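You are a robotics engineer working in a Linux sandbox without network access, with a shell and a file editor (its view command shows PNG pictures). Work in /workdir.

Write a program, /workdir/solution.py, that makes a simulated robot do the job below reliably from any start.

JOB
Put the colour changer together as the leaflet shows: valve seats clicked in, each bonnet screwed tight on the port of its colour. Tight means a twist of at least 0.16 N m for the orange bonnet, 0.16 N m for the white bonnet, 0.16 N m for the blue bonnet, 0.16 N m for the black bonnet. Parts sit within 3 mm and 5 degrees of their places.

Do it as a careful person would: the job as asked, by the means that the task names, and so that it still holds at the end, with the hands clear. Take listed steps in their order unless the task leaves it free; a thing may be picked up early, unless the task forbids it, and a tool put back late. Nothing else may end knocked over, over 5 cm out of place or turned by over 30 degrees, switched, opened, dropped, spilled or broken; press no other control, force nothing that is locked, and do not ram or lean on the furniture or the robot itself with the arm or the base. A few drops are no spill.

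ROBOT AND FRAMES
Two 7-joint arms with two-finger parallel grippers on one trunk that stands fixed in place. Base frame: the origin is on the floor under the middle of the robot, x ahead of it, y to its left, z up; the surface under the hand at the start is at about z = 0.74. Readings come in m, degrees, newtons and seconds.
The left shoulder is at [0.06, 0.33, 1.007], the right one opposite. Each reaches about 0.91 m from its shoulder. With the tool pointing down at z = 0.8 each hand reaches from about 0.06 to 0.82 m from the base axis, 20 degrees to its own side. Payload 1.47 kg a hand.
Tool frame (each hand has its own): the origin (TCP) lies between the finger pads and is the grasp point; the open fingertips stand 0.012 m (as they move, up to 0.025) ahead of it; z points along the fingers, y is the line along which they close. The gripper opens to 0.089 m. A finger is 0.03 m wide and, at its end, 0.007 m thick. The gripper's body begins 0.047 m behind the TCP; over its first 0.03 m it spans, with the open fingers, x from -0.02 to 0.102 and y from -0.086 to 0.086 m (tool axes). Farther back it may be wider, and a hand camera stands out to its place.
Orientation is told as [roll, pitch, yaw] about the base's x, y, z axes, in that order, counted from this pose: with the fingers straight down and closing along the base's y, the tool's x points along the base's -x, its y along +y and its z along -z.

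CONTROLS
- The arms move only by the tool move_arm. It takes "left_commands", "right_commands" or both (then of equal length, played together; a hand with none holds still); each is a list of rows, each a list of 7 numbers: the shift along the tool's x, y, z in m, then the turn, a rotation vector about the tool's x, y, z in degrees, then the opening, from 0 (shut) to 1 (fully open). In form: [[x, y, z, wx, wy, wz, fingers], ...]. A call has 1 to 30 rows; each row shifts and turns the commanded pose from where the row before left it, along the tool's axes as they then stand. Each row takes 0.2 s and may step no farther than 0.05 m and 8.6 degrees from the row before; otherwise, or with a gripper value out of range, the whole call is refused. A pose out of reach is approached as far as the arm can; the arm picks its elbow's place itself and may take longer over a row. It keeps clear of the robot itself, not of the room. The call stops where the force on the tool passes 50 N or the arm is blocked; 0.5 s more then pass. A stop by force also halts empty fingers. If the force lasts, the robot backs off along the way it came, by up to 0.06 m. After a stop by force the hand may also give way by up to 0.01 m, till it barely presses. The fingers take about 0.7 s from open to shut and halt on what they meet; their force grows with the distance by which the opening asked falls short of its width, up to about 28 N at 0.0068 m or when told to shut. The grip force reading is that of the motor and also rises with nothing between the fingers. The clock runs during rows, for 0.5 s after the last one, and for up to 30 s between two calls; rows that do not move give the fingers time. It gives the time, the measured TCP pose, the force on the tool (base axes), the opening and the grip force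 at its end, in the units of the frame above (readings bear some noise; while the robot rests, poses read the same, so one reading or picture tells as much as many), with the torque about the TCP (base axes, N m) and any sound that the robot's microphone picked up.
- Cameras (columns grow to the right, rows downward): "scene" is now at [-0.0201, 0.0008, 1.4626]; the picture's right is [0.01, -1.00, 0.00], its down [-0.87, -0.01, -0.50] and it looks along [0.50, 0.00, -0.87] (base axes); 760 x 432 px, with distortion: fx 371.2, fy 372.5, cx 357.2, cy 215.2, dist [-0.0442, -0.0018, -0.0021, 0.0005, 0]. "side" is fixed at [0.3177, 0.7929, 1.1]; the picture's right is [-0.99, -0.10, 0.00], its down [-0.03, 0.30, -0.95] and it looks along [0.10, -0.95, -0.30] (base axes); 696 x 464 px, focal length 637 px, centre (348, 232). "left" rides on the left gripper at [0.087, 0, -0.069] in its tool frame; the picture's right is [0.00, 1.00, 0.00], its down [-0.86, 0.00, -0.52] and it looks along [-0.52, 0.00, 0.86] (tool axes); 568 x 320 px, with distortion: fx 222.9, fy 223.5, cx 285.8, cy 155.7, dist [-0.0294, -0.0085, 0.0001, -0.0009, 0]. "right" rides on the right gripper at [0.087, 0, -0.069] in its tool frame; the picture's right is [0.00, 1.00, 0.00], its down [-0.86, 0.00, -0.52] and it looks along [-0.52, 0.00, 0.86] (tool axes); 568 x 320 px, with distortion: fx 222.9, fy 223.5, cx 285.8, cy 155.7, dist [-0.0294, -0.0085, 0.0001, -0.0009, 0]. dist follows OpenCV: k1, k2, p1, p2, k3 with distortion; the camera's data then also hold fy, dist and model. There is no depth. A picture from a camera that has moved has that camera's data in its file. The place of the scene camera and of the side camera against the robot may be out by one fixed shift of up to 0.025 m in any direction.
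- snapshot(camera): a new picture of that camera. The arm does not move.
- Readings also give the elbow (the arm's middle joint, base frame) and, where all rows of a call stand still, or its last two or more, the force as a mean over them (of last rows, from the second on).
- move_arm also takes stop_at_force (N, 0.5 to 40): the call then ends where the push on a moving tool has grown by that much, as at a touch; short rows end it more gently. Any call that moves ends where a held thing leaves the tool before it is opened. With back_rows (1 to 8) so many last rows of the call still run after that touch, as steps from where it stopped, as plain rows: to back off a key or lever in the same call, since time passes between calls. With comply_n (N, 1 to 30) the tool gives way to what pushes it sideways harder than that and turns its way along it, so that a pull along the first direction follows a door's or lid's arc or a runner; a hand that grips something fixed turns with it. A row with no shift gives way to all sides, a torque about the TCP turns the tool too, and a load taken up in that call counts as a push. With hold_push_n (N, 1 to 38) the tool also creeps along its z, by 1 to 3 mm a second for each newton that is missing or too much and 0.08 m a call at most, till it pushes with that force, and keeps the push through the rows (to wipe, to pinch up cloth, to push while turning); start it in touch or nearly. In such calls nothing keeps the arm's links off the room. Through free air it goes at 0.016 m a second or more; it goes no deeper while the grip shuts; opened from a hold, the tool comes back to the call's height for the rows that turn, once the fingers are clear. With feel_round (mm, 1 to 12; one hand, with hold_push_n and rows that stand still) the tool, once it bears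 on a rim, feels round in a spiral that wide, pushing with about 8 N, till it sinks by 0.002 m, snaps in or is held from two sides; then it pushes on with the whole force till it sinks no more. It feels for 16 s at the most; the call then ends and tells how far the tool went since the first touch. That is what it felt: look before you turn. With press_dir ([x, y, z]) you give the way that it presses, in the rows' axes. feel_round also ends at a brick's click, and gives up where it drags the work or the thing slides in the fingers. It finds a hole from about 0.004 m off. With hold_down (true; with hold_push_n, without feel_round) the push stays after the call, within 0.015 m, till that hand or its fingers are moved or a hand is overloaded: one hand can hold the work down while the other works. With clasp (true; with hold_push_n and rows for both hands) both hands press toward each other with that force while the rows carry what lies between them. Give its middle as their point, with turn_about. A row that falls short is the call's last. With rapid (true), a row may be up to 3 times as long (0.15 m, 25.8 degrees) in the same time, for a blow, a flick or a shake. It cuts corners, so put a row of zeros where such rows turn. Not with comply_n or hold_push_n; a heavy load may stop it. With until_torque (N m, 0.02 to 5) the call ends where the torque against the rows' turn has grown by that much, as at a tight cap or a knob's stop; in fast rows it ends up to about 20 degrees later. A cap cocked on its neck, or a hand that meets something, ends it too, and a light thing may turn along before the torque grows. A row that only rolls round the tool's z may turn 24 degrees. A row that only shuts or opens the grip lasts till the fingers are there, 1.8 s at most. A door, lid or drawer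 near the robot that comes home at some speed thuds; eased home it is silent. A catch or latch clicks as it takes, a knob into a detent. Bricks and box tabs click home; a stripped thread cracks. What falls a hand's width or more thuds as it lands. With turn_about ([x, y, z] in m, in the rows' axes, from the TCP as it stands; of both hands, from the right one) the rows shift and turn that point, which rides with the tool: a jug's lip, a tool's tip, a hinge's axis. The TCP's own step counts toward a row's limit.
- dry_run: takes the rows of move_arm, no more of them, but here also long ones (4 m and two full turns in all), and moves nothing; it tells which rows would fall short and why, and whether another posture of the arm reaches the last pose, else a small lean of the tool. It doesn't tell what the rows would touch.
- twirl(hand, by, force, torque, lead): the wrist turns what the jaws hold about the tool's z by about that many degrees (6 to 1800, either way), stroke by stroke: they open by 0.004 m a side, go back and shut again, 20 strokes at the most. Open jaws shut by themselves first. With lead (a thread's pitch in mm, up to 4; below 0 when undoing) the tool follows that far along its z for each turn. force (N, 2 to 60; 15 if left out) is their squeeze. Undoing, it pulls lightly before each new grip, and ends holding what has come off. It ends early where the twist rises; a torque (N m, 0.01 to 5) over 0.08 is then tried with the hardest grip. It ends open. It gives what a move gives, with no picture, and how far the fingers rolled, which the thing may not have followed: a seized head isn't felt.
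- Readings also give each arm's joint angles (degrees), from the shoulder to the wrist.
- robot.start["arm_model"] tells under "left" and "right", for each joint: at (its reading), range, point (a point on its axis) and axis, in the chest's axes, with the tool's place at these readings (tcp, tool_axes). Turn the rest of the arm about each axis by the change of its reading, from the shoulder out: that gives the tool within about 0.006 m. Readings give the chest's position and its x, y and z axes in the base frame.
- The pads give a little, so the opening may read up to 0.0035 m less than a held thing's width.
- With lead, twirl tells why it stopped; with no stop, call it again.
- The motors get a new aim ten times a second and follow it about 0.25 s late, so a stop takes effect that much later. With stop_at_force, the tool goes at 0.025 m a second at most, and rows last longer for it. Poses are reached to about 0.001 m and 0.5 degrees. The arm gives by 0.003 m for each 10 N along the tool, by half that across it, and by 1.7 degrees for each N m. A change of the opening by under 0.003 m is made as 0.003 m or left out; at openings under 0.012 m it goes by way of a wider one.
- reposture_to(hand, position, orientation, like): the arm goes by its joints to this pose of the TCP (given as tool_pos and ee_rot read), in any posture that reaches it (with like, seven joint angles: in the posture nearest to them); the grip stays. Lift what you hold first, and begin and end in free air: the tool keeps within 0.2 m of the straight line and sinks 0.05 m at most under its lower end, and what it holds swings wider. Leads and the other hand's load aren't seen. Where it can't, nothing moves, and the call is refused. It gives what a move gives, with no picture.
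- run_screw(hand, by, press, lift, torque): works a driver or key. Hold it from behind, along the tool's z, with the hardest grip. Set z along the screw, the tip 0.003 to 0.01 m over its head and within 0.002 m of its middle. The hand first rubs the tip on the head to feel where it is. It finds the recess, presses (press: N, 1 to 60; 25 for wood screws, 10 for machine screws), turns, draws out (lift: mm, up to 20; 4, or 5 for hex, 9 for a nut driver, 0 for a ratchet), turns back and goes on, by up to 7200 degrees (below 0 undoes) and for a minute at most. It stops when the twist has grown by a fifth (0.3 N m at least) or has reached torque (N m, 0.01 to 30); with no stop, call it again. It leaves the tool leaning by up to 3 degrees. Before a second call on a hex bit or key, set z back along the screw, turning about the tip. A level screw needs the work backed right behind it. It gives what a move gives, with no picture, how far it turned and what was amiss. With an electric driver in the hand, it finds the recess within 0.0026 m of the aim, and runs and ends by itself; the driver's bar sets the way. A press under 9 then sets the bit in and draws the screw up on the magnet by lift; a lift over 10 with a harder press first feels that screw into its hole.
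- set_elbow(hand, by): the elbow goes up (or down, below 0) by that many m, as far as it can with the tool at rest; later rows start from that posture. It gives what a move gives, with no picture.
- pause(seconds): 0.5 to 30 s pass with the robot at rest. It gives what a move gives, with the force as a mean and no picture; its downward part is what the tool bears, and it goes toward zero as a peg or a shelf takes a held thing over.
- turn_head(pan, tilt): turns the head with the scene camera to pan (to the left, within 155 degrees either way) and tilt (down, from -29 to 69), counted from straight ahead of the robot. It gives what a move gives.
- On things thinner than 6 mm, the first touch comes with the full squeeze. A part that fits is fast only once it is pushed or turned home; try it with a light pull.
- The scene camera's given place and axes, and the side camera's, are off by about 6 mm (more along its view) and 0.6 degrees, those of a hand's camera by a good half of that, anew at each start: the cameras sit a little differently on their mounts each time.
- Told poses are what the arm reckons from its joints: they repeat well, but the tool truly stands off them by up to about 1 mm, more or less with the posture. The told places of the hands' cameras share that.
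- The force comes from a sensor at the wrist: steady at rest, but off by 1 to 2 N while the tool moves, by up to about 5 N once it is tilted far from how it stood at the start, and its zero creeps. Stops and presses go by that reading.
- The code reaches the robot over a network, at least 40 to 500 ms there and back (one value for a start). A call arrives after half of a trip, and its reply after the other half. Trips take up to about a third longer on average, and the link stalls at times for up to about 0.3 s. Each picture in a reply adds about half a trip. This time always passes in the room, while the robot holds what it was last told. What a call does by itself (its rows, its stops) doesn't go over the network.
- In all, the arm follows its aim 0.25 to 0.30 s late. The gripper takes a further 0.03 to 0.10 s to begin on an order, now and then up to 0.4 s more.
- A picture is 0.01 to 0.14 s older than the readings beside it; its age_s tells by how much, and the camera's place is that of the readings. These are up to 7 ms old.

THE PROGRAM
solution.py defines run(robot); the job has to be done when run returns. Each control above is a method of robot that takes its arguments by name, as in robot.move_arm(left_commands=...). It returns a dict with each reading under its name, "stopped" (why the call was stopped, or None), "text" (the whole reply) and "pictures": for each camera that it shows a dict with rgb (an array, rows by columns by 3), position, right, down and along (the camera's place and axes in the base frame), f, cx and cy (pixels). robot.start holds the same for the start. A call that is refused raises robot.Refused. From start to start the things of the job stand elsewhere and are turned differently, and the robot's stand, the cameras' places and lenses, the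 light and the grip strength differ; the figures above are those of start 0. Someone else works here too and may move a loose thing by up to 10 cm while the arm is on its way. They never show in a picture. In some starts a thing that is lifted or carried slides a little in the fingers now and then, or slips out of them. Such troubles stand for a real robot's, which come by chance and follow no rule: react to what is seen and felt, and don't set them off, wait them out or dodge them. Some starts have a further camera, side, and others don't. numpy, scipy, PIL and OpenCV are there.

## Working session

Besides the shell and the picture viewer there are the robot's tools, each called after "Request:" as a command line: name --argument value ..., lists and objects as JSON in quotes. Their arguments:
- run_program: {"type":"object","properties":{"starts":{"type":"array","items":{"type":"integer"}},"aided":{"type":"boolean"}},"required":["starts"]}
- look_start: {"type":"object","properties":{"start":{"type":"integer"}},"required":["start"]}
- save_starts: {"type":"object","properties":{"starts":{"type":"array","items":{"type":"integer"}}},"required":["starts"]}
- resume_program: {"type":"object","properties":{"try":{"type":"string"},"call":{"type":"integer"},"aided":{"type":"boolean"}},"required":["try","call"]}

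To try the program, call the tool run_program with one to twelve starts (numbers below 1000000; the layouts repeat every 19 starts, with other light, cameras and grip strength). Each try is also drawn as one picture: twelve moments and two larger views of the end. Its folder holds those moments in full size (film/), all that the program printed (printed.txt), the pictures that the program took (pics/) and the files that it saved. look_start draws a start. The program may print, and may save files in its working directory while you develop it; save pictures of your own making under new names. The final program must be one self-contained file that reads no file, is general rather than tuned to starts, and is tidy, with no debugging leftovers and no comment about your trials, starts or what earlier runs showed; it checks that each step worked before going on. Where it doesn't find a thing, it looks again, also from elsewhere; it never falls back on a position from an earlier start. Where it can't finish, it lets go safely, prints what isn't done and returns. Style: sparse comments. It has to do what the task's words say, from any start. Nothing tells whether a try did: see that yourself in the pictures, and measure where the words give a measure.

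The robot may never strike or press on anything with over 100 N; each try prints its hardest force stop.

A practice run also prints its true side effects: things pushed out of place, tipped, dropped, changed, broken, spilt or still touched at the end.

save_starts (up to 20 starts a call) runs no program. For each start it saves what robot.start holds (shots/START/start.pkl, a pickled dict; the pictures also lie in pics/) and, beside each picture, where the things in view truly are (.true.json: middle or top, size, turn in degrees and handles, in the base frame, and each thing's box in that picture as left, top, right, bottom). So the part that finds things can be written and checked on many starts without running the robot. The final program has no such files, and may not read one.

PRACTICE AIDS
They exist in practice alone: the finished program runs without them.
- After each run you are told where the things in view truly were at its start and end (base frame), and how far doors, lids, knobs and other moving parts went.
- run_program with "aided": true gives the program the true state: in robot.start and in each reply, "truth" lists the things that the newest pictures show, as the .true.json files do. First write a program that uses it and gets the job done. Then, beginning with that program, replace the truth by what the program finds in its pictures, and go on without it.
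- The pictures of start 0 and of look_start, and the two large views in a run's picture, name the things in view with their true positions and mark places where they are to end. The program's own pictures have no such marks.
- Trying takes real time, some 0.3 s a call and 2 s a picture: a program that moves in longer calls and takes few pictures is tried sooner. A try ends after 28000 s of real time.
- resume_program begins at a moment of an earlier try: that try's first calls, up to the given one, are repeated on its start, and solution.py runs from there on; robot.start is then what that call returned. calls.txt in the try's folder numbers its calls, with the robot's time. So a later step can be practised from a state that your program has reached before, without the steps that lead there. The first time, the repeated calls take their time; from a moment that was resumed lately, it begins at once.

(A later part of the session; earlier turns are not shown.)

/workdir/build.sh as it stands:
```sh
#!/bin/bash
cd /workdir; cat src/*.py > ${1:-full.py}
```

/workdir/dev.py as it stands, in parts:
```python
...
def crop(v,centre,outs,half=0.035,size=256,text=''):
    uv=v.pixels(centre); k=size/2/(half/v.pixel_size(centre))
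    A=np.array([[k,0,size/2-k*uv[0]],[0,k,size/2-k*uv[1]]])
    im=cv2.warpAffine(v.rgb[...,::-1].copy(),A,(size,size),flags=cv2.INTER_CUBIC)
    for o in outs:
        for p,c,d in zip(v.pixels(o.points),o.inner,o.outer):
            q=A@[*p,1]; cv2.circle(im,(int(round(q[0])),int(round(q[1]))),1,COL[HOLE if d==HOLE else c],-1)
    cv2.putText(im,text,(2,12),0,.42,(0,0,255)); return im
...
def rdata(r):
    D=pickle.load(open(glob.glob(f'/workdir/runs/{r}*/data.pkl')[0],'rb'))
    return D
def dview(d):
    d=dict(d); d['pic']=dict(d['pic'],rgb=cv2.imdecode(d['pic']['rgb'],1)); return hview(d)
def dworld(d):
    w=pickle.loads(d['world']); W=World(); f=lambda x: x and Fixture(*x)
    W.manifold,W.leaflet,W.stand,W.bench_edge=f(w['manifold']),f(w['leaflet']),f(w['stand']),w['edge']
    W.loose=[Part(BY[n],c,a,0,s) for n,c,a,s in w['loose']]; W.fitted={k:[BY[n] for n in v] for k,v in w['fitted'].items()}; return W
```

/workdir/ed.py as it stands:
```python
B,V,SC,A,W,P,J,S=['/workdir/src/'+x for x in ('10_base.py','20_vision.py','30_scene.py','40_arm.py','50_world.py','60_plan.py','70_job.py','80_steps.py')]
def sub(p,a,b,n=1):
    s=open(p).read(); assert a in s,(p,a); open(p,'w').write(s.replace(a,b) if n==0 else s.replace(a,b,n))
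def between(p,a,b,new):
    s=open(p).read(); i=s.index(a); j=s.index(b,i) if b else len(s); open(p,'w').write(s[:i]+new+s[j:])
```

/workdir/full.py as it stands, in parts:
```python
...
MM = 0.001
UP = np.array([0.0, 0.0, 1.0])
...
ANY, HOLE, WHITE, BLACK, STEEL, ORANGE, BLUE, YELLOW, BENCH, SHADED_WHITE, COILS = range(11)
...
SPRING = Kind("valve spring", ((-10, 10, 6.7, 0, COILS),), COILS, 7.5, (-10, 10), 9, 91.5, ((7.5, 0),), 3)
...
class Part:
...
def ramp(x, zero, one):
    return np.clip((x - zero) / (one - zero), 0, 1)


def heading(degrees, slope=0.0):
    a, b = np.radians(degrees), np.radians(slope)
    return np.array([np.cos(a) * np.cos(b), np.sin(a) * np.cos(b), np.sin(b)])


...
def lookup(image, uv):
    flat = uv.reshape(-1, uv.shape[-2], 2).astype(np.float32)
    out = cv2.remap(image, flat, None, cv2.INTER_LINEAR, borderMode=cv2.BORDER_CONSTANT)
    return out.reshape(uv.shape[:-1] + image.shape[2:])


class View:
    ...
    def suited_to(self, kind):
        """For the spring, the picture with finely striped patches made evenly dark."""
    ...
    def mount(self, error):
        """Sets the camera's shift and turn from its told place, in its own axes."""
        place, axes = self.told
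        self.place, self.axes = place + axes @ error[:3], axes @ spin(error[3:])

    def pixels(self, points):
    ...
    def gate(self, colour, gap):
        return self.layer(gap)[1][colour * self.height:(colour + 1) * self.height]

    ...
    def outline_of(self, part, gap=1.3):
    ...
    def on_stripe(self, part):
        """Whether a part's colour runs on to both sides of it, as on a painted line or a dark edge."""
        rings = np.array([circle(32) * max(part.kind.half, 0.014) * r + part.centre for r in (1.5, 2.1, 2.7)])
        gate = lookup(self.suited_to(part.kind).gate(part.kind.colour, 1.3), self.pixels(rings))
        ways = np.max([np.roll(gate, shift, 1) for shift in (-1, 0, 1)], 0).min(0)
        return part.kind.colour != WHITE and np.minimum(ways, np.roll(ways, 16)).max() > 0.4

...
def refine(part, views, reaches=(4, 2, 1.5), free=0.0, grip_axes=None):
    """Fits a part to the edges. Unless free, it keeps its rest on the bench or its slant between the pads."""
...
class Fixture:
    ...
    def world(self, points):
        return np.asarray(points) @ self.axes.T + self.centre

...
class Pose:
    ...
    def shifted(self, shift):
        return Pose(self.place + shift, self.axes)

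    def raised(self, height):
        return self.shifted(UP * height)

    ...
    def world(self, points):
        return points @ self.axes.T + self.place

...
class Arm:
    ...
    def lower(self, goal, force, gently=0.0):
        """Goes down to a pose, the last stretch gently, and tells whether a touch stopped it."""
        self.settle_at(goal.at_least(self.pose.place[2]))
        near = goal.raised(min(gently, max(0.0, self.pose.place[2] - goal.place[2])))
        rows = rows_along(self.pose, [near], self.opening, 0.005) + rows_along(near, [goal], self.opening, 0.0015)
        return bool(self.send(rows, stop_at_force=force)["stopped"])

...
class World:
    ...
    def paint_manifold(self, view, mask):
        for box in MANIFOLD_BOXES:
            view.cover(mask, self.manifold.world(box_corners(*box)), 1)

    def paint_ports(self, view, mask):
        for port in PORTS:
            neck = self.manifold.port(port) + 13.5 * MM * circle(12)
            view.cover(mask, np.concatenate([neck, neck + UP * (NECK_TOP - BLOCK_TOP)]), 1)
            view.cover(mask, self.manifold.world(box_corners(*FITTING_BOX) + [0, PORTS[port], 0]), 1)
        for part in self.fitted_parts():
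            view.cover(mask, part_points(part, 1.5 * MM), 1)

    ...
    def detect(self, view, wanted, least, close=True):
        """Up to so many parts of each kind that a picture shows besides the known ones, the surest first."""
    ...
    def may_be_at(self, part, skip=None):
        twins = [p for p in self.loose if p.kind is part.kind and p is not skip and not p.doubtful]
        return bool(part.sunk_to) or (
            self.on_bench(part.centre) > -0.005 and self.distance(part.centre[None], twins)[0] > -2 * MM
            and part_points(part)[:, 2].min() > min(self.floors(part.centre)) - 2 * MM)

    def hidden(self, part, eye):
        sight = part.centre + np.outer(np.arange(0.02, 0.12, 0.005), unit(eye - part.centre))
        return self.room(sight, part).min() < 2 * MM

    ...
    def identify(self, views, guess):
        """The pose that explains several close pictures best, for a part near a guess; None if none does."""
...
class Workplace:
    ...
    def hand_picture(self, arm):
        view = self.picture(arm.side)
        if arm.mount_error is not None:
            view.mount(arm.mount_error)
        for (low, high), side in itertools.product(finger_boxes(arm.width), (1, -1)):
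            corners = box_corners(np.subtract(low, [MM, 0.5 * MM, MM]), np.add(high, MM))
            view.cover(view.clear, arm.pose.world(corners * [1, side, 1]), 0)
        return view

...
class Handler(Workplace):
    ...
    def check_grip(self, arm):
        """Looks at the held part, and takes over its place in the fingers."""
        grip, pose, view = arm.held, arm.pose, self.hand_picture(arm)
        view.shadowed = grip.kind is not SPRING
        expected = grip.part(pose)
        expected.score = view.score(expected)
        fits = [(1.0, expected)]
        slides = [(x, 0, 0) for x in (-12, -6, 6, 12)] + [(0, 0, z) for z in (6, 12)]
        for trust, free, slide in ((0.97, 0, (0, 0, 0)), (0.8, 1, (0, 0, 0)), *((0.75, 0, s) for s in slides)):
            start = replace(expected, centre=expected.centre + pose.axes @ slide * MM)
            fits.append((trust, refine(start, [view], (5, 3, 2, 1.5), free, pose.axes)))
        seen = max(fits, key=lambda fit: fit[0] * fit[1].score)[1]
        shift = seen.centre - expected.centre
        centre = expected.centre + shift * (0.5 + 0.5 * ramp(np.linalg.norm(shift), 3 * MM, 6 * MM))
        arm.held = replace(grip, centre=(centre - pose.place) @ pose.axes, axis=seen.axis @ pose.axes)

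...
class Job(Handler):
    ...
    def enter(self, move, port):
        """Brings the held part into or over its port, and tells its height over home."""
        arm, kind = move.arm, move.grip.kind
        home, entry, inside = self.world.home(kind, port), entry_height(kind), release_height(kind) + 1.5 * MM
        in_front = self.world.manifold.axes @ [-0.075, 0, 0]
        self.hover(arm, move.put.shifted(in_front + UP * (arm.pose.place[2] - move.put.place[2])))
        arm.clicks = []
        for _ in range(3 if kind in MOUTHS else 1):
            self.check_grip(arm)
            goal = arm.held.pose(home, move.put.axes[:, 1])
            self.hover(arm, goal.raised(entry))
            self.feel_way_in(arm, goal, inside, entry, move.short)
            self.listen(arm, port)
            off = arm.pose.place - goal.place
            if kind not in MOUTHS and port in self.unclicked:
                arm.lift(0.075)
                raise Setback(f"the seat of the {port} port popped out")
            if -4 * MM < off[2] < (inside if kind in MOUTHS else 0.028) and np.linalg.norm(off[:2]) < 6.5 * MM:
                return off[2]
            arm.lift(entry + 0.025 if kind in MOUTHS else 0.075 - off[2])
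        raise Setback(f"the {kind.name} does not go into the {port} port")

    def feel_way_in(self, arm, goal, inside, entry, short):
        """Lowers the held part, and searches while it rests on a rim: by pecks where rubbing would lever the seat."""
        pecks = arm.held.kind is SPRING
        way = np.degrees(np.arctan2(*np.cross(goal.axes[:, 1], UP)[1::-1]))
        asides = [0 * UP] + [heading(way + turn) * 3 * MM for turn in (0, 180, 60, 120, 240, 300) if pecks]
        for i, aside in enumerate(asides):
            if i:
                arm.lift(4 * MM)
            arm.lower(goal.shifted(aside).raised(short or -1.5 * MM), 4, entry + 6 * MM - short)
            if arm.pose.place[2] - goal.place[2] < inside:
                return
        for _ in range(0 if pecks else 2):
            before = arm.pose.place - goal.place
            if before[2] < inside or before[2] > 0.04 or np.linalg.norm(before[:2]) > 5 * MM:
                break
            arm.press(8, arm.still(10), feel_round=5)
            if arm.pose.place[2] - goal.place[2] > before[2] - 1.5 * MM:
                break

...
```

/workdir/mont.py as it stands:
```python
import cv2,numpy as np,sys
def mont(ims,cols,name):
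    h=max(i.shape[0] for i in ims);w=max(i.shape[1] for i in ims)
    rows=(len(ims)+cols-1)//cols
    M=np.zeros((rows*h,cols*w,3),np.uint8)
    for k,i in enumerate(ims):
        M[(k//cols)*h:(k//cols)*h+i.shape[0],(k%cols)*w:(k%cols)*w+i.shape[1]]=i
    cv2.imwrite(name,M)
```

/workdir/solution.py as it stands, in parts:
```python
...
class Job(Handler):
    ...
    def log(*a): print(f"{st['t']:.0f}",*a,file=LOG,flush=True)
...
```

View /workdir/v/a.png

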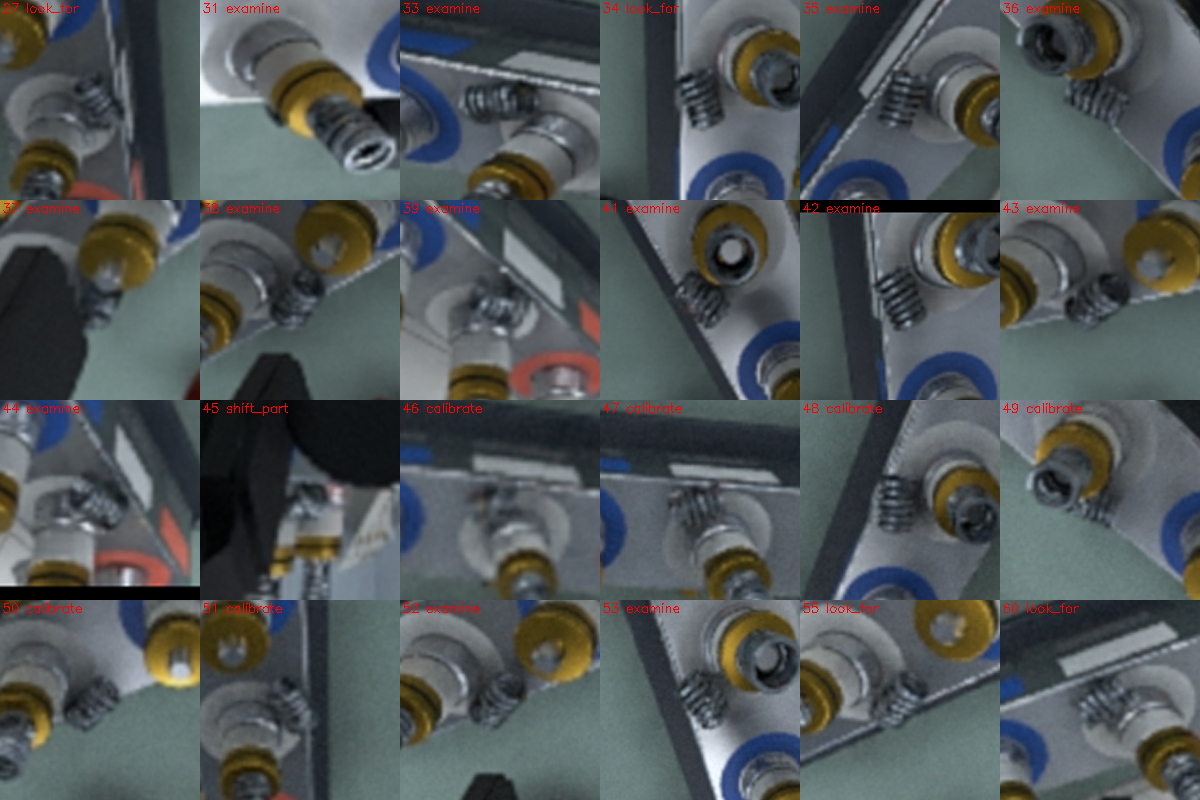

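```bash
cd /workdir; sed -n 1,285p src/20_vision.py
```

```text
# ---------------------------------------------------------------- pictures

@dataclass
class Outline:
    """Points on visible edges, the way across each edge, and the colours behind and ahead."""
    points: np.ndarray
    across: np.ndarray
    inner: np.ndarray
    outer: np.ndarray

    def moved(self, rotation, shift):
        return Outline(self.points @ rotation.T + shift, self.across @ rotation.T, self.inner, self.outer)

    def only(self, keep):
        return Outline(self.points[keep], self.across[keep], self.inner[keep], self.outer[keep])


def joined(outlines):
    return Outline(*(np.concatenate([getattr(o, name) for o in outlines])
                     for name in ("points", "across", "inner", "outer")))


def circle(count):
    a = (np.arange(count) + 0.5) * 2 * np.pi / count
    return np.column_stack([np.cos(a), np.sin(a), 0 * a])


def straight_edge(a, b, count, inner, outer=ANY):
    """A level edge from a to b, with the inner colour on its left."""
    points = a + (b - a) * ((np.arange(count) + 0.5) / count)[:, None]
    return Outline(points, np.tile(unit(np.cross(b - a, UP)), (count, 1)),
                   np.full(count, inner), np.full(count, outer))


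def first_hit(kind, origins, way):
    """Colour, depth and surface normal where parallel rays meet a part, in its own frame and in mm."""
    depth, colour, normal = np.full(len(origins), np.inf), np.full(len(origins), ANY), 0 * origins
    a, b = way[:2] @ way[:2], origins[:, :2] @ way[:2]
    for low, high, radius, bore, paint in kind.tubes:
        hits = []
        for r, sign, seen in ((radius, -1, paint), (bore, 1, HOLE)):
            disc = b * b - a * ((origins[:, :2] ** 2).sum(1) - r * r)
            t = (-b + sign * np.sqrt(np.abs(disc))) / a
            at = origins + t[:, None] * way
            hits.append((t, (disc > 0) & (at[:, 2] >= low) & (at[:, 2] <= high) & (r > 0), seen, unit(at * [1, 1, 0])))
        for z, sign in ((low, -1), (high, 1)):
            t = (z - origins[:, 2]) / way[2]
            r = np.linalg.norm(origins[:, :2] + t[:, None] * way[:2], axis=1)
            hits.append((t, (r >= bore) & (r <= radius), paint, 0 * origins + sign * UP))
        for t, ok, seen, facing in hits:
            ok = ok & (t < depth)
            depth[ok], colour[ok], normal[ok] = t[ok], seen, facing[ok]
    return colour, depth, normal


@functools.lru_cache(maxsize=None)
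def template(kind, view_angle, gap):
    """A part's edges and creases, seen at view_angle from its axis, and the normals either side."""
    way = heading(0, 90 - view_angle)
    pitch = max(1.2 * gap, kind.radius / MM / 7)
    points, along = [], []
    for low, high, radius, bore, _ in kind.tubes:
        for r, z in itertools.product((radius, bore) if bore else (radius,), (low, high)):
            ring = circle(max(6, int(2 * np.pi * r / pitch)))
            points.append(ring * r + UP * z)
            along.append(np.cross(UP, ring))
        count = int(round((high - low) * way[0] / pitch))
        for side in (-radius, radius) if count else ():
            z = low + (high - low) * (np.arange(count) + 0.5) / count
            points.append(np.column_stack([0 * z, 0 * z + side, z]))
            along.append(np.tile(UP, (count, 1)))
    points, across = np.concatenate(points), np.cross(way, np.concatenate(along))
    length = np.linalg.norm(across, axis=1)
    across = unit(across)
    (a, _, na), (b, _, nb), (near_a, da, near_na), (near_b, db, near_nb) = (
        first_hit(kind, points + s * across, way) for s in (-gap, gap, -0.01, 0.01))
    crease = (a == b) & (np.abs(na - nb)[:, 2] > 0.5) & (np.abs(near_na - near_nb)[:, 2] > 0.5)
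    keep = (((a != b) & (near_a != near_b) | crease) & (np.maximum(a, b) > HOLE)
            & (np.minimum(da, db) > -2.5) & (length > 0.15))
    swap = a < b
    across[swap] *= -1
    normals = np.where(swap[:, None], [nb, na], [na, nb])
    flat = points - np.outer(points @ way, way)
    chosen = []
    for i in np.flatnonzero(keep):
        if all(np.linalg.norm(flat[chosen] - flat[i], axis=1) + 2 * pitch * (across[chosen] @ across[i] < 0)
               > 0.7 * pitch):
            chosen.append(i)
    return Outline(points * MM, across, np.maximum(a, b), np.minimum(a, b)).only(chosen), normals[:, chosen]


def bench_colour(rgb):
    """The median of the greenish grey pixels, or None where there are too few."""
    v = cv2.blur(rgb, (5, 5))[::3, ::3].reshape(-1, 3).astype(float) + 1
    green = np.log(v[:, 1]) - 0.5 * np.log(v[:, 0] * v[:, 2])
    v = v[(green > 0.05) & (green < 0.22) & (v[:, 1] > 60) & (np.abs(np.log(v[:, 0] / v[:, 2]) + 0.1) < 0.25)]
    return np.median(v, 0) if len(v) > 500 else None


def colour_gates(shade):
    """How well each pixel suits each colour; shade is the log of its ratio to the bench."""
    light = shade[..., 1]
    red, blue = shade[..., 0] - light, shade[..., 2] - light
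    grey = ramp(np.hypot(red - 0.15, blue - 0.05), 0.42, 0.26)
    bench = ramp(np.hypot(red, blue), 0.13, 0.06) * ramp(light, -0.8, -0.5) * ramp(light, 0.4, 0.25)
    gates = {ANY: 1 + 0 * light, HOLE: 1 + 0 * light, BENCH: bench,
             WHITE: grey * ramp(light, -0.45, -0.1) * ramp(red + 0.3 * np.maximum(light, 0), 0.04, 0.11),
             SHADED_WHITE: grey * ramp(light, -1.1, -0.7) * (1 - 0.4 * bench),
             BLACK: ramp(np.hypot(red - 0.1, blue - 0.1), 0.55, 0.35) * ramp(light, -0.2, -0.55) * (1 - 0.7 * bench),
             COILS: ramp(np.hypot(red - 0.1, blue - 0.1), 0.55, 0.35) * ramp(light, 0.1, -0.3) * (1 - 0.8 * bench),
             STEEL: grey * ramp(red + blue, 0.05, 0.16),
             ORANGE: ramp(red, 0.35, 0.55) * ramp(blue, -0.7, -0.45),
             BLUE: ramp(blue - red, 0.35, 0.7) * ramp(shade[..., 2], -1.5, -0.9),
             YELLOW: ramp(blue, -0.25, -0.55) * ramp(red, 0.1, 0.22) * ramp(red + 0.6 * blue, 0.45, 0.2)}
    return np.concatenate([gates[c] for c in sorted(gates)]).astype(np.float32)


def lookup(image, uv):
    flat = uv.reshape(-1, uv.shape[-2], 2).astype(np.float32)
    out = cv2.remap(image, flat, None, cv2.INTER_LINEAR, borderMode=cv2.BORDER_CONSTANT)
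    return out.reshape(uv.shape[:-1] + image.shape[2:])


class View:
    """One picture with its camera."""

    def __init__(self, picture, bench):
        self.rgb = picture["rgb"]
        self.bench = bench
        self.height, self.width = self.rgb.shape[:2]
        self.focal = np.array([picture["f"], picture.get("fy", picture["f"])])
        self.middle = np.array([picture["cx"], picture["cy"]])
        self.dist = np.array(picture.get("dist", np.zeros(5)), float)
        u, _, vt = np.linalg.svd(np.column_stack([picture["right"], picture["down"], picture["along"]]))
        self.told = np.array(picture["position"], float), u @ vt
        self.mount(np.zeros(6))
        self.clear = np.zeros((self.height, self.width), np.float32)
        self.clear[1:-1, 1:-1] = 1
        self.layers, self.dulled = {}, None
        self.shadowed = False   # under the gripper, colours and shading tell nothing

    def suited_to(self, kind):
        """For the spring, the picture with finely striped patches made evenly dark."""
        if kind is not SPRING:
            return self
        if self.dulled is None:
            self.dulled = copy.copy(self)
            low, high = (cv2.morphologyEx(self.rgb, way, cv2.getStructuringElement(cv2.MORPH_ELLIPSE, (5, 5))) + 1.0
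                         for way in (cv2.MORPH_OPEN, cv2.MORPH_CLOSE))
            stripes = cv2.blur(np.log(high / low).mean(-1), (3, 3))
            self.dulled.rgb = low * (1 - 0.6 * ramp(stripes, 0.12, 0.4))[..., None]
            self.dulled.layers, self.dulled.dulled = {}, self.dulled
        return self.dulled

    def mount(self, error):
        """Sets the camera's shift and turn from its told place, in its own axes."""
        place, axes = self.told
        self.place, self.axes = place + axes @ error[:3], axes @ spin(error[3:])

    def pixels(self, points):
        q = (points - self.place) @ self.axes
        depth = np.maximum(q[..., 2], 0.005)
        x, y = q[..., 0] / depth, q[..., 1] / depth
        r = np.minimum(x * x + y * y, 3.2)
        k1, k2, p1, p2, k3 = self.dist
        g = 1 + r * (k1 + r * (k2 + r * k3))
        return np.stack([x * g + np.clip(2 * p1 * x * y + p2 * (r + 2 * x * x), -0.1, 0.1),
                         y * g + np.clip(p1 * (r + 2 * y * y) + 2 * p2 * x * y, -0.1, 0.1)],
                        -1) * self.focal + self.middle

    def on_level(self, uv, z):
        flat = cv2.undistortPoints(((uv - self.middle) / self.focal).reshape(-1, 1, 2), np.eye(3), self.dist)
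        ray = np.column_stack([flat[:, 0], np.ones(len(flat))]).reshape(uv.shape[:-1] + (3,)) @ self.axes.T
        return self.place + ray * ((z - self.place[2]) / np.minimum(ray[..., 2], -0.05))[..., None]

    def pixel_size(self, point):
        return np.sqrt(max((point - self.place) @ self.axes[:, 2], 0.02)
                       * np.linalg.norm(point - self.place)) / self.focal[0]

    def cover(self, mask, points, value):
        hull = cv2.convexHull(np.clip(self.pixels(points), -5000, 5000).round().astype(np.int32))
        cv2.fillConvexPoly(mask, hull, value)

    def layer(self, gap):
        """Shade and colour gates, smoothed to suit samples gap pixels either side of an edge."""
        if gap not in self.layers:
            smooth = cv2.GaussianBlur(self.rgb.astype(np.float32), (0, 0), 0.5 * gap)
            shade = np.log((smooth + 6) / (self.bench + 6)).astype(np.float32)
            self.layers[gap] = shade, colour_gates(shade)
        return self.layers[gap]

    def gate(self, colour, gap):
        return self.layer(gap)[1][colour * self.height:(colour + 1) * self.height]

    def project(self, outline):
        uv = self.pixels(outline.points)
        tangent = np.cross(outline.across, outline.points - self.place)
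        level = np.abs(outline.across[:, 2]) < 1e-9
        tangent[level] = np.cross(outline.across[level], UP)
        step = self.pixels(outline.points + 0.2 * MM * unit(tangent)) - uv
        normal = unit(step[:, ::-1] * [1, -1])
        side = ((self.pixels(outline.points + 0.2 * MM * outline.across) - uv) * normal).sum(1)
        return uv, normal * np.where(side < 0, -1, 1)[:, None]

    def evidence(self, outline, uv, normal, gap):
        """For each edge sample: how well the colours suit, the contrast, and whether it is in sight."""
        shade, gates = self.layer(gap)
        a, b = uv - gap * normal, uv + gap * normal
        seen = lookup(self.clear, a) * lookup(self.clear, b)
        change = lookup(shade, a) - lookup(shade, b)
        light = change.mean(-1)
        tint = np.hypot(change[..., 0] - change[..., 1], change[..., 2] - change[..., 1])
        contrast = np.where(outline.outer == HOLE, np.maximum(light, 0),
                            np.where(np.isin(outline.inner, (BLACK, COILS)), np.maximum(-light, 0),
                                     np.hypot(light, 1.3 * tint)))
        rows = np.array([0.0, self.height])
        inner, outer = outline.inner[:, None] * rows, outline.outer[:, None] * rows
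        suits = lookup(gates, a + inner) * np.where(outline.outer == ANY, 1 - 0.5 * lookup(gates, b + inner),
                                                    0.4 + 0.6 * lookup(gates, b + outer))
        return suits * seen, contrast, seen

    def match(self, outline, gap=1.3, shifts=np.zeros((1, 2)), hidden=0.25):
        """How well the picture shows an outline, from 0 to 1, at each shift in pixels."""
        uv, normal = self.project(outline)
        suits, contrast, seen = self.evidence(outline, uv + shifts[:, None], normal, gap)
        good = suits * contrast / (contrast + 0.15)
        return (good.sum(-1) + hidden * 0.5 * (1 - seen).sum(-1)) / (
            seen.sum(-1) + hidden * 2 * (1 - seen).sum(-1) + 1e-6)

    def edges(self, outline, reach):
        """The nearby edge in the picture for each outline point: its pixel, its normal and a weight."""
        uv, normal = self.project(outline)
        offsets = np.arange(-reach - 1, reach + 1.01, 0.5)
        line = uv + offsets[:, None, None] * normal
        suits, contrast, _ = self.evidence(outline, line, normal, 1.3)
        strength = (suits + 0.02) * contrast * (1 - 0.5 * (offsets / (reach + 1)) ** 2)[:, None]
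        best, index = strength.argmax(0), np.arange(len(uv))
        smooth = cv2.GaussianBlur(self.rgb.astype(np.float32), (0, 0), 0.6)
        slope = np.linalg.norm(lookup(smooth, line - 0.7 * normal) - lookup(smooth, line + 0.7 * normal), axis=-1)
        pull = slope ** 3 * np.exp(-0.5 * ((offsets[:, None] - offsets[best]) / 1.3) ** 2) + 1e-9
        offset = (pull * offsets[:, None]).sum(0) / pull.sum(0)
        weight = suits[best, index] * ramp(contrast[best, index], 0.05, 0.35) * (np.abs(offset) < reach + 0.5)
        return uv + offset[:, None] * normal, normal, weight

    def outline_of(self, part, gap=1.3):
        way = unit(part.centre - self.place)
        view_angle = 3 * int(np.degrees(np.arccos(np.clip(way @ part.axis, -1, 1))) // 3) + 1.5
        gap_mm = 1.5 ** round(np.log(gap * self.pixel_size(part.centre) / MM) / np.log(1.5))
        outline, normals = template(part.kind, view_angle, gap_mm)
        axes = frame(part.axis, way)
        outline = outline.moved(axes, part.centre)
        if self.shadowed:
            outline.inner = outline.outer = np.full(len(outline.points), ANY)
            return outline
        # The light comes from above, so a crease shows where one of its faces looks up.
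        lit_inner, lit_outer = normals @ axes[2]
        crease = outline.inner == outline.outer
        outline.across[crease & (lit_outer > lit_inner)] *= -1
        lit = np.where(crease, np.maximum(lit_inner, lit_outer), lit_inner)
        outline.inner = np.where((outline.inner == WHITE) & (lit < 0.45), SHADED_WHITE, outline.inner)
        outline.outer = np.where(crease, HOLE, np.where(outline.outer == WHITE, SHADED_WHITE, outline.outer))
        shows = ~crease | (np.abs(lit_inner - lit_outer) > 0.7) & np.isin(outline.inner, (WHITE, YELLOW))
        return outline.only(shows & (outline.points[:, 2] > part.sunk_to))

    def on_stripe(self, part):
        """Whether a part's colour runs on to both sides of it, as on a painted line or a dark edge."""
        rings = np.array([circle(32) * max(part.kind.half, 0.014) * r + part.centre for r in (1.5, 2.1, 2.7)])
        gate = lookup(self.suited_to(part.kind).gate(part.kind.colour, 1.3), self.pixels(rings))
        ways = np.max([np.roll(gate, shift, 1) for shift in (-1, 0, 1)], 0).min(0)
        return part.kind.colour != WHITE and np.minimum(ways, np.roll(ways, 16)).max() > 0.4

    def score(self, part):
        """How well a part shows, with weight on its weakest side."""
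        view, outline = self.suited_to(part.kind), self.outline_of(part)
        uv, normal = view.project(outline)
        suits, contrast, seen = (e[0] for e in view.evidence(outline, uv[None], normal, 1.3))
        good = suits * contrast / (contrast + 0.15)
        mean = (good.sum() + 0.12 * (1 - seen).sum()) / (seen.sum() + 0.5 * (1 - seen).sum() + 1e-6)
        sides = (circle(8)[:, :2] @ normal.T > 0.75) * (outline.outer == ANY)
        weakest = np.sort((sides @ good + mean) / (sides @ seen + 1))[:2].mean()
        return float(0.6 * mean + 0.4 * min(weakest, mean))
```

```bash
cd /workdir; cat > t16.py <<'EOF'
from t9 import *
D=rdata('024_start34'); ims=[]
for i in (34,48,55):
    v=dview(D[i]); 
    low, high = (cv2.morphologyEx(v.rgb, way, cv2.getStructuringElement(cv2.MORPH_ELLIPSE, (5, 5))) + 1.0 for way in (cv2.MORPH_OPEN, cv2.MORPH_CLOSE))
    st = cv2.blur(np.log(high / low).mean(-1), (3, 3)).astype(np.float32)
    st2=cv2.morphologyEx(st,cv2.MORPH_OPEN,cv2.getStructuringElement(cv2.MORPH_ELLIPSE, (7, 7)))
    g=lambda x:cv2.cvtColor(np.clip(x*255,0,255).astype(np.uint8),cv2.COLOR_GRAY2BGR)
    ims+=[v.suited_to(SPRING).rgb[...,::-1].astype(np.uint8).copy(),g(v.suited_to(SPRING).gate(COILS,1.3)),g(st2*2)]
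mont(ims,3,'v/a.png')
EOF
python3 t16.py
```

```text
(no output)
```

View /workdir/v/a.png

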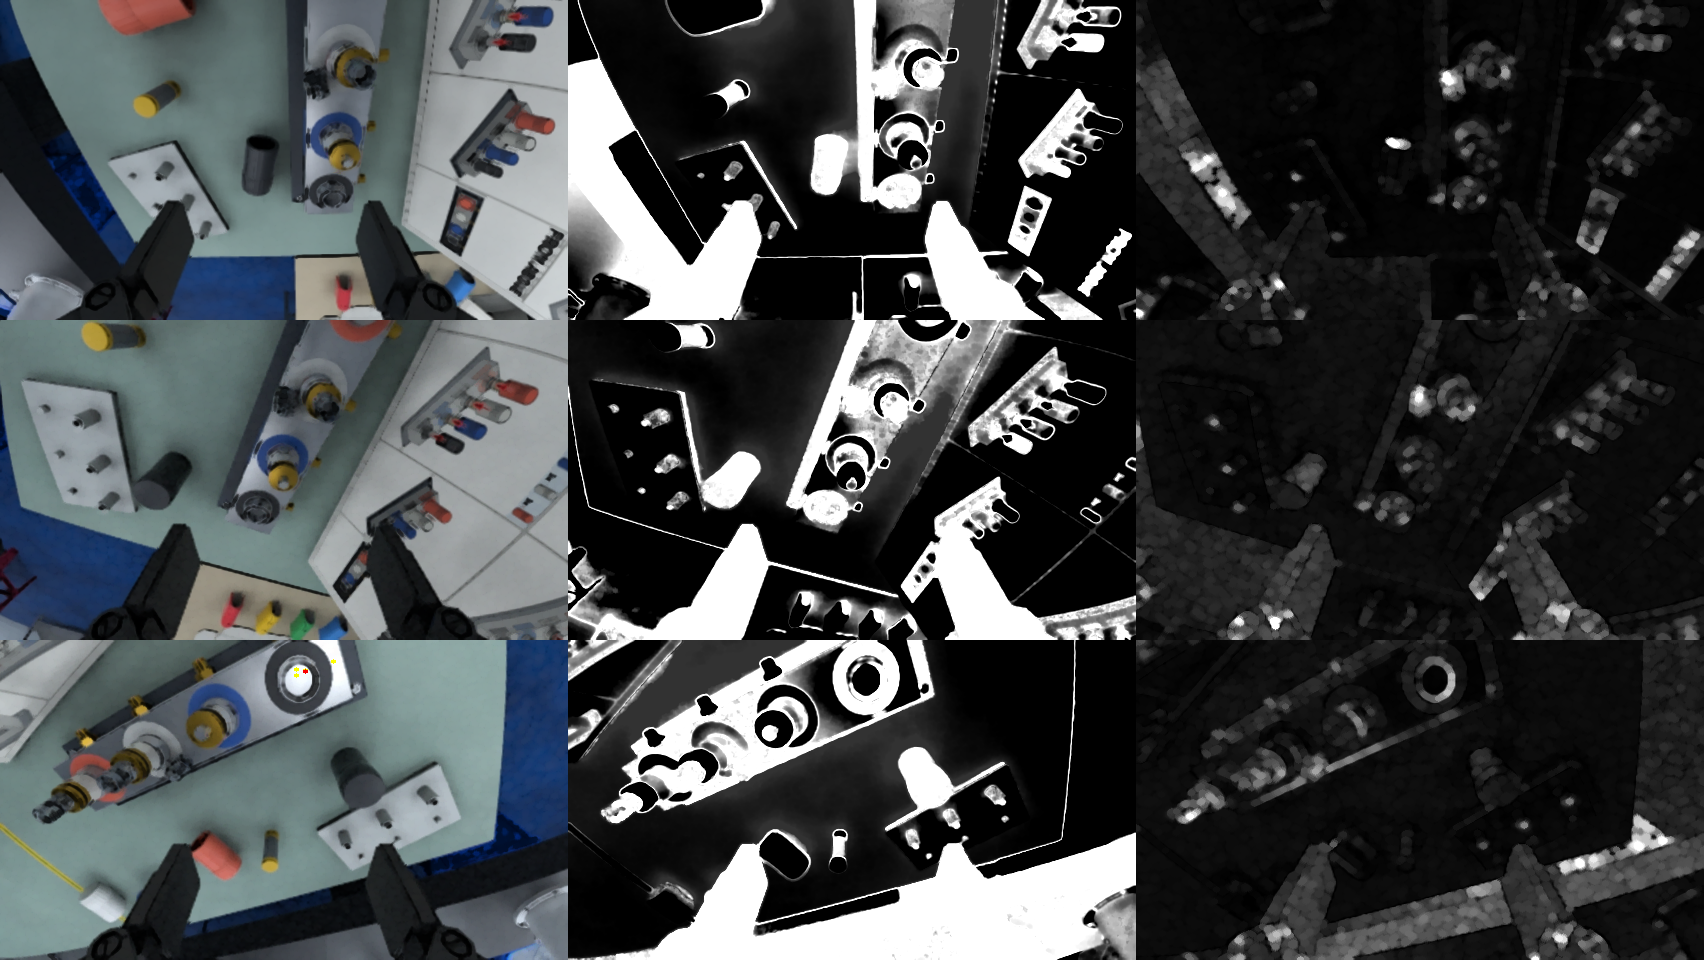

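```bash
cd /workdir; cat > t17.py <<'EOF'
from t9 import *
class FA: pass
stat={}; ims=[]
for r,lo,hi,c in (('024_start34',27,200,[.569,.077,.795]),('022_start26',51,99,[.654,.117,.798])):
  c=np.array(c); D=rdata(r); views=[]
  for i,d in enumerate(D):
    if lo<=i<hi and d['cam']!='scene' and not d.get('held') and d['err'] is not None:
        v=dview(d); W=dworld(d); W.loose=[p for p in W.loose if p.kind is not SPRING]
        if hasattr(v,'backdrop'): W.paint_manifold(v,v.backdrop)
        if np.linalg.norm(c-v.place)>.3 or not lookup(v.clear,v.pixels(c[None]))[0]: continue
        f=W.detect(v,{SPRING:3},.2); hit=[p for p in f if np.linalg.norm(p.centre-c)<.012]
        stat.setdefault(r+' hit',[]).append(len(hit)>0); stat.setdefault(r+' false',[]).append(len(f)-len(hit))
        if d['tag'].endswith('examine/look') and not W.hidden(Part(SPRING,c,UP),v.place): views.append(v)
        if len(ims)<36: ims.append(crop(v,c,[v.outline_of(p) for p in f],.04,150,f"{i} "+' '.join(f'{p.score:.2f}' for p in hit)))
  for j in range(0,min(len(views)-2,30),3):
        q=W.identify(views[j:j+3],Part(SPRING,c+[.003,-.003,0],UP)); print(q and ((q.centre-c)*1000).round(1),q and q.axis.round(2),q and round(q.score,2))
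for k,x in stat.items(): print(k,len(x),np.mean(x).round(2))
mont(ims,9,'v/a.png')
EOF
python3 t17.py | tail -4
cat > /tmp/e4.py <<'EOF'
import sys; sys.path.insert(0,'/workdir')
from ed import *
sub(V,'''        self.layers, self.dulled = {}, None
''','''        self.backdrop = np.zeros_like(self.clear)   # where the dark manifold shows
        self.layers, self.dulled = {}, None
''')
sub(V,'''the picture with finely striped patches made evenly dark."""''','''the picture with finely striped patches made dark and the backdrop pale."""''')
sub(V,'''            self.dulled.rgb = low * (1 - 0.6 * ramp(stripes, 0.12, 0.4))[..., None]
''','''            patches = cv2.morphologyEx(stripes, cv2.MORPH_OPEN, cv2.getStructuringElement(cv2.MORPH_ELLIPSE, (7, 7)))
            pale = (self.backdrop * ramp(patches, 0.27, 0.12))[..., None]
            self.dulled.rgb = (1 - pale) * low * (1 - 0.6 * ramp(stripes, 0.12, 0.4))[..., None] + pale * self.bench
''')
sub(J,'''            view.mount(arm.mount_error)
''','''            view.mount(arm.mount_error)
            if arm.held is None:
                self.world.paint_manifold(view, view.backdrop)
''')
sub(S,'''        slides = [(x, 0, 0) for x in (-12, -6, 6, 12)] + [(0, 0, z) for z in (6, 12)]
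''','''        slides = [(x, 0, 0) for x in (-12, -6, 6, 12)] + [(0, 0, z) for z in (6, 12) if z < grip.kind.bite - 4]
''')
sub(S,'''            arm.lower(goal.shifted(aside).raised(short or -1.5 * MM), 4, entry + 6 * MM - short)
''','''            arm.lower(goal.shifted(aside).raised(end), 4, entry + 6 * MM - end)
''')
sub(S,'''        pecks = arm.held.kind is SPRING
''','''        pecks, end = arm.held.kind is SPRING, short or -6 * MM
''')
sub(S,'''if -4 * MM < off[2] < (inside''','''if -5 * MM < off[2] < (inside''')
EOF
python3 /tmp/e4.py; ./build.sh; python3 t17.py
```

```text
Traceback (most recent call last):
  File "/workdir/t17.py", line 14, in <module>
    if len(ims)<36: ims.append(crop(v,c,[v.outline_of(p) for p in f],.04,150,f"{i} "+' '.join(f'{p.score:.2f}' for p in hit)))
                               ~~~~^^^^^^^^^^^^^^^^^^^^^^^^^^^^^^^^^^^^^^^^^^^^^^^^^^^^^^^^^^^^^^^^^^^^^^^^^^^^^^^^^^^^^^^^^^
  File "/workdir/dev.py", line 21, in crop
    q=A@[*p,1]; cv2.circle(im,(int(round(q[0])),int(round(q[1]))),1,COL[HOLE if d==HOLE else c],-1)
                                                                    ~~~^^^^^^^^^^^^^^^^^^^^^^^^
KeyError: np.int64(10)
Traceback (most recent call last):
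  File "/workdir/t17.py", line 14, in <module>
    if len(ims)<36: ims.append(crop(v,c,[v.outline_of(p) for p in f],.04,150,f"{i} "+' '.join(f'{p.score:.2f}' for p in hit)))
                               ~~~~^^^^^^^^^^^^^^^^^^^^^^^^^^^^^^^^^^^^^^^^^^^^^^^^^^^^^^^^^^^^^^^^^^^^^^^^^^^^^^^^^^^^^^^^^^
  File "/workdir/dev.py", line 21, in crop
    q=A@[*p,1]; cv2.circle(im,(int(round(q[0])),int(round(q[1]))),1,COL[HOLE if d==HOLE else c],-1)
                                                                    ~~~^^^^^^^^^^^^^^^^^^^^^^^^
KeyError: np.int64(10)
```

View /workdir/v/a.png

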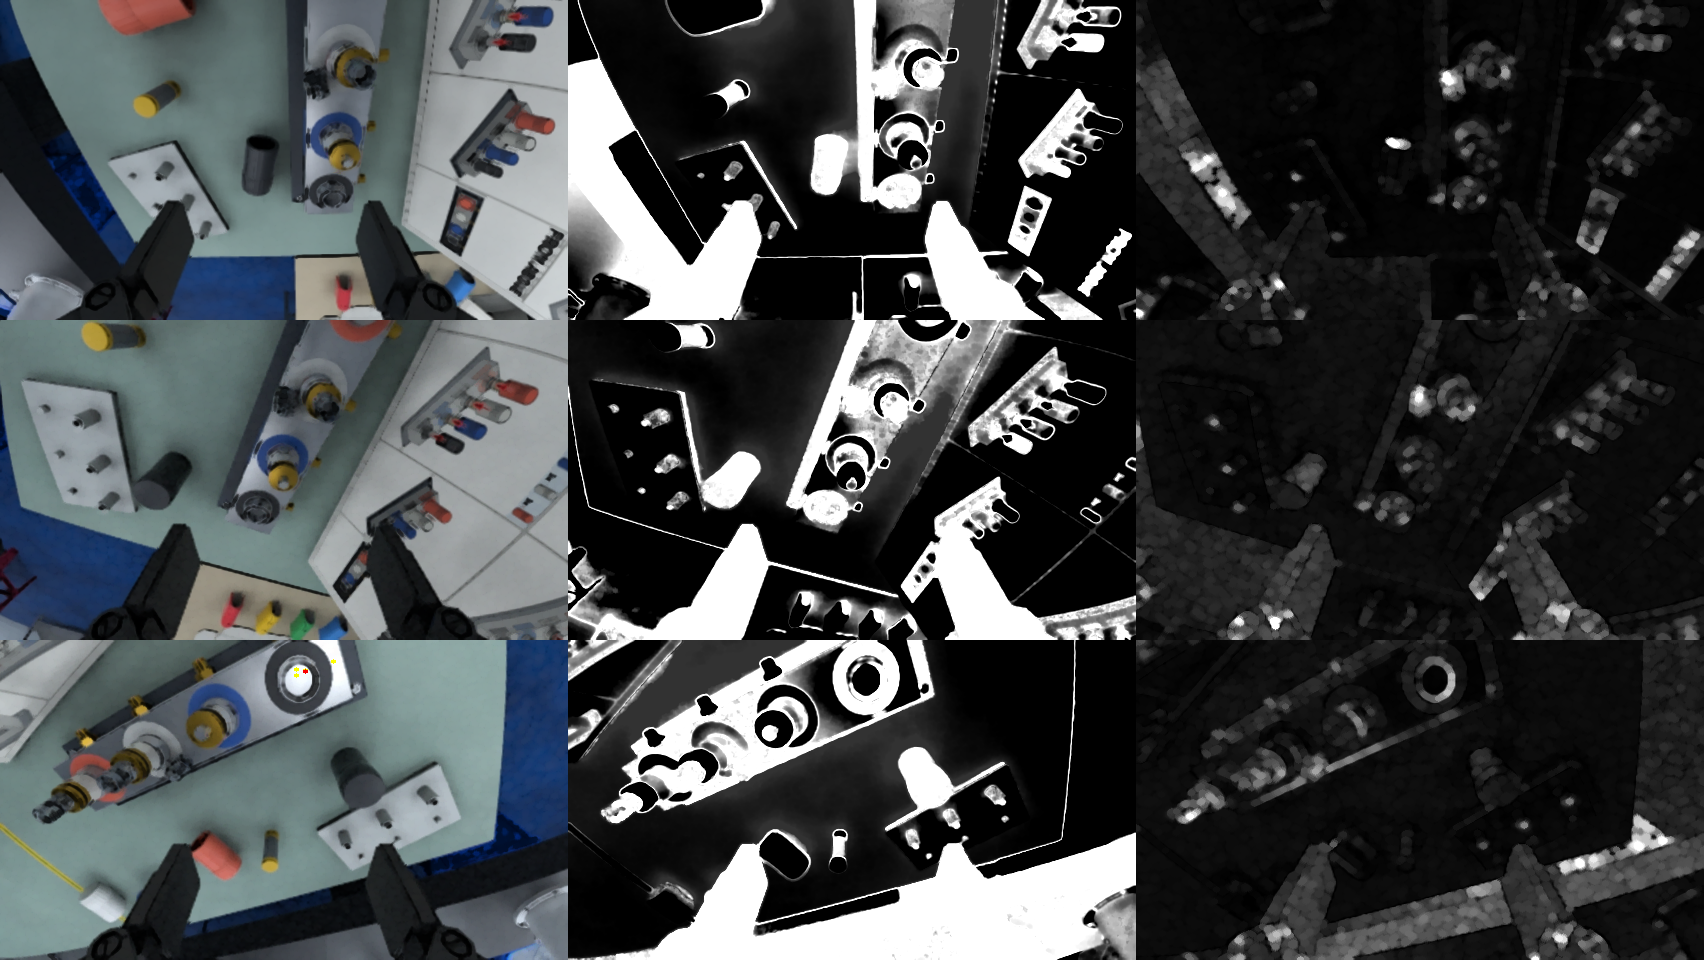

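```bash
cd /workdir; sed -i 's/COL\[HOLE if d==HOLE else c\]/COL.get(HOLE if d==HOLE else c,(0,0,255))/' dev.py; python3 t17.py
```

```text
[-3.7  0.   3. ] [-0. -0.  1.] 0.23
None None None
None None None
None None None
None None None
None None None
None None None
[-0.8  2.1 -1.5] [-0.43  0.87 -0.25] 0.26
None None None
[-6.5 17.4  0.7] [ 0.33  0.94 -0.  ] 0.24
[-2.2 -4.9 -1.7] [ 0.39  0.92 -0.  ] 0.28
024_start34 hit 65 0.14
024_start34 false 65 1.18
022_start26 hit 7 0.0
022_start26 false 7 1.71
```

```bash
cd /workdir; cat > t16.py <<'EOF'
from t9 import *
ims=[]
for r,idx,c in (('024_start34',(27,33,34,35,36,41,42,48,52,55),[.569,.077,.795]),('022_start26',(52,53,56,57),[.654,.117,.798])):
  D=rdata(r); c=np.array(c)
  for i in idx:
    v=dview(D[i]); W=dworld(D[i]); W.paint_manifold(v,v.backdrop); s=copy.copy(v.suited_to(SPRING)); s.rgb=np.clip(s.rgb,0,255).astype(np.uint8)
    taken=np.zeros_like(v.clear); W.paint_ports(v,taken); t=copy.copy(v); t.rgb=(v.rgb*(1-.6*taken[...,None])).astype(np.uint8)
    p=Part(SPRING,c,heading(110) if c[0]<.6 else UP); p=refine(p,[v])
    ims+=[crop(t,c,[],.04,180,f'{i}'),crop(s,c,[],.04,180,f'{p.score:.2f} {v.on_stripe(p):d} {W.may_be_at(p):d}')]
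mont(ims,8,'v/a.png')
EOF
python3 t16.py
```

```text
(no output)
```

View /workdir/v/a.png

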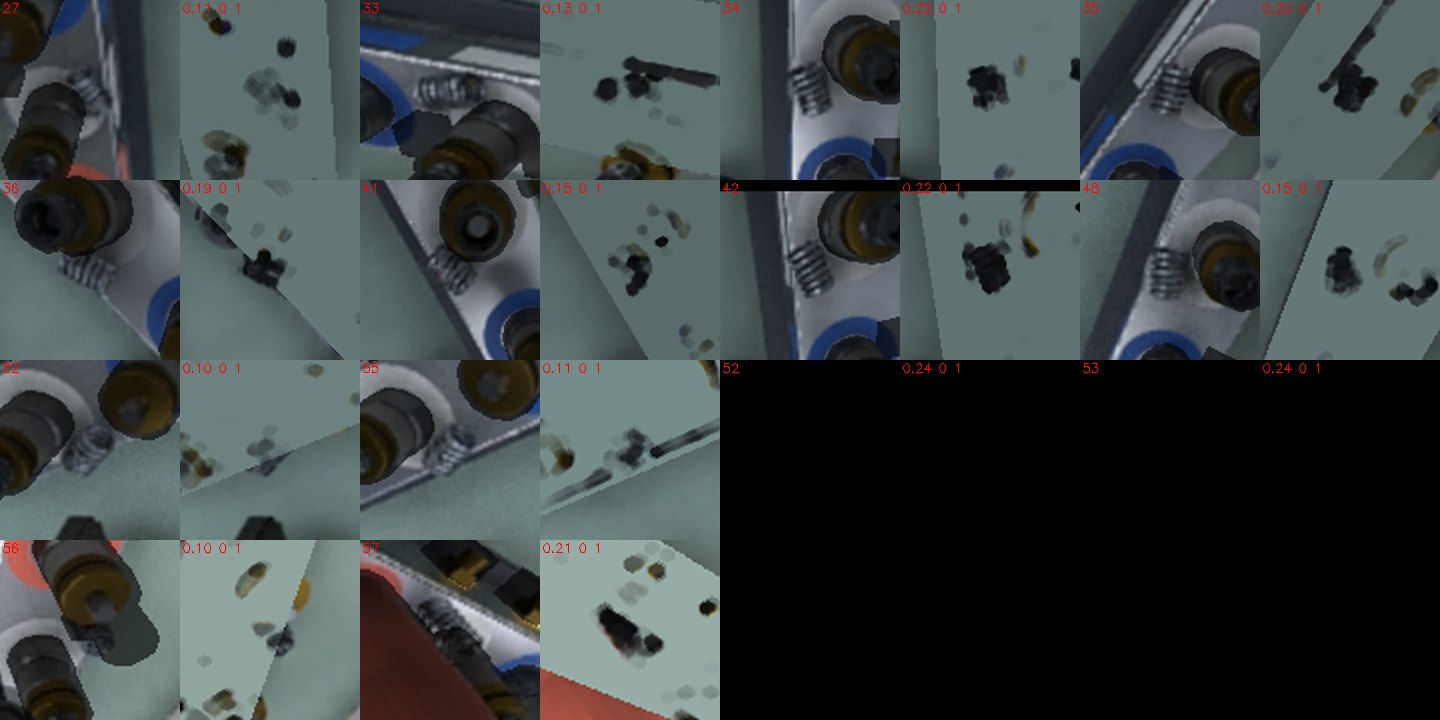

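```bash
cd /workdir; cat > /tmp/e5.py <<'EOF'
import sys; sys.path.insert(0,'/workdir')
from ed import *
between(V,'''            patches = cv2''','''            self.dulled.layers, self''','''            patches = ramp(cv2.medianBlur(np.minimum(255 * stripes, 255).astype(np.uint8), 9) / 255, 0.1, 0.26)
            self.dulled.rgb = np.where(self.backdrop[..., None] > 0, self.bench * (1 - 0.8 * patches[..., None]),
                                       low * (1 - 0.6 * ramp(stripes, 0.12, 0.4))[..., None])
''')
EOF
python3 /tmp/e5.py; ./build.sh; python3 t17.py; python3 t16.py
```

```text
[-3.6  2.7  2.1] [0.   0.01 1.  ] 0.28
None None None
[-0.9  0.6 -2.4] [ 0.07 -0.24  0.97] 0.24
[-0.2 -0.2 -1.2] [ 0.1  -0.16  0.98] 0.38
None None None
None None None
[5.2 0.9 0.7] [0.8 0.6 0. ] 0.23
[-3.6  2.5 -3.6] [-0.09  0.97 -0.21] 0.3
[ 0.7 -4.  -1.3] [-0.16  0.94  0.29] 0.24
None None None
[-3.4 -6.9 -2.9] [ 0.34  0.94 -0.  ] 0.34
024_start34 hit 65 0.34
024_start34 false 65 1.25
022_start26 hit 7 0.0
022_start26 false 7 1.43
```

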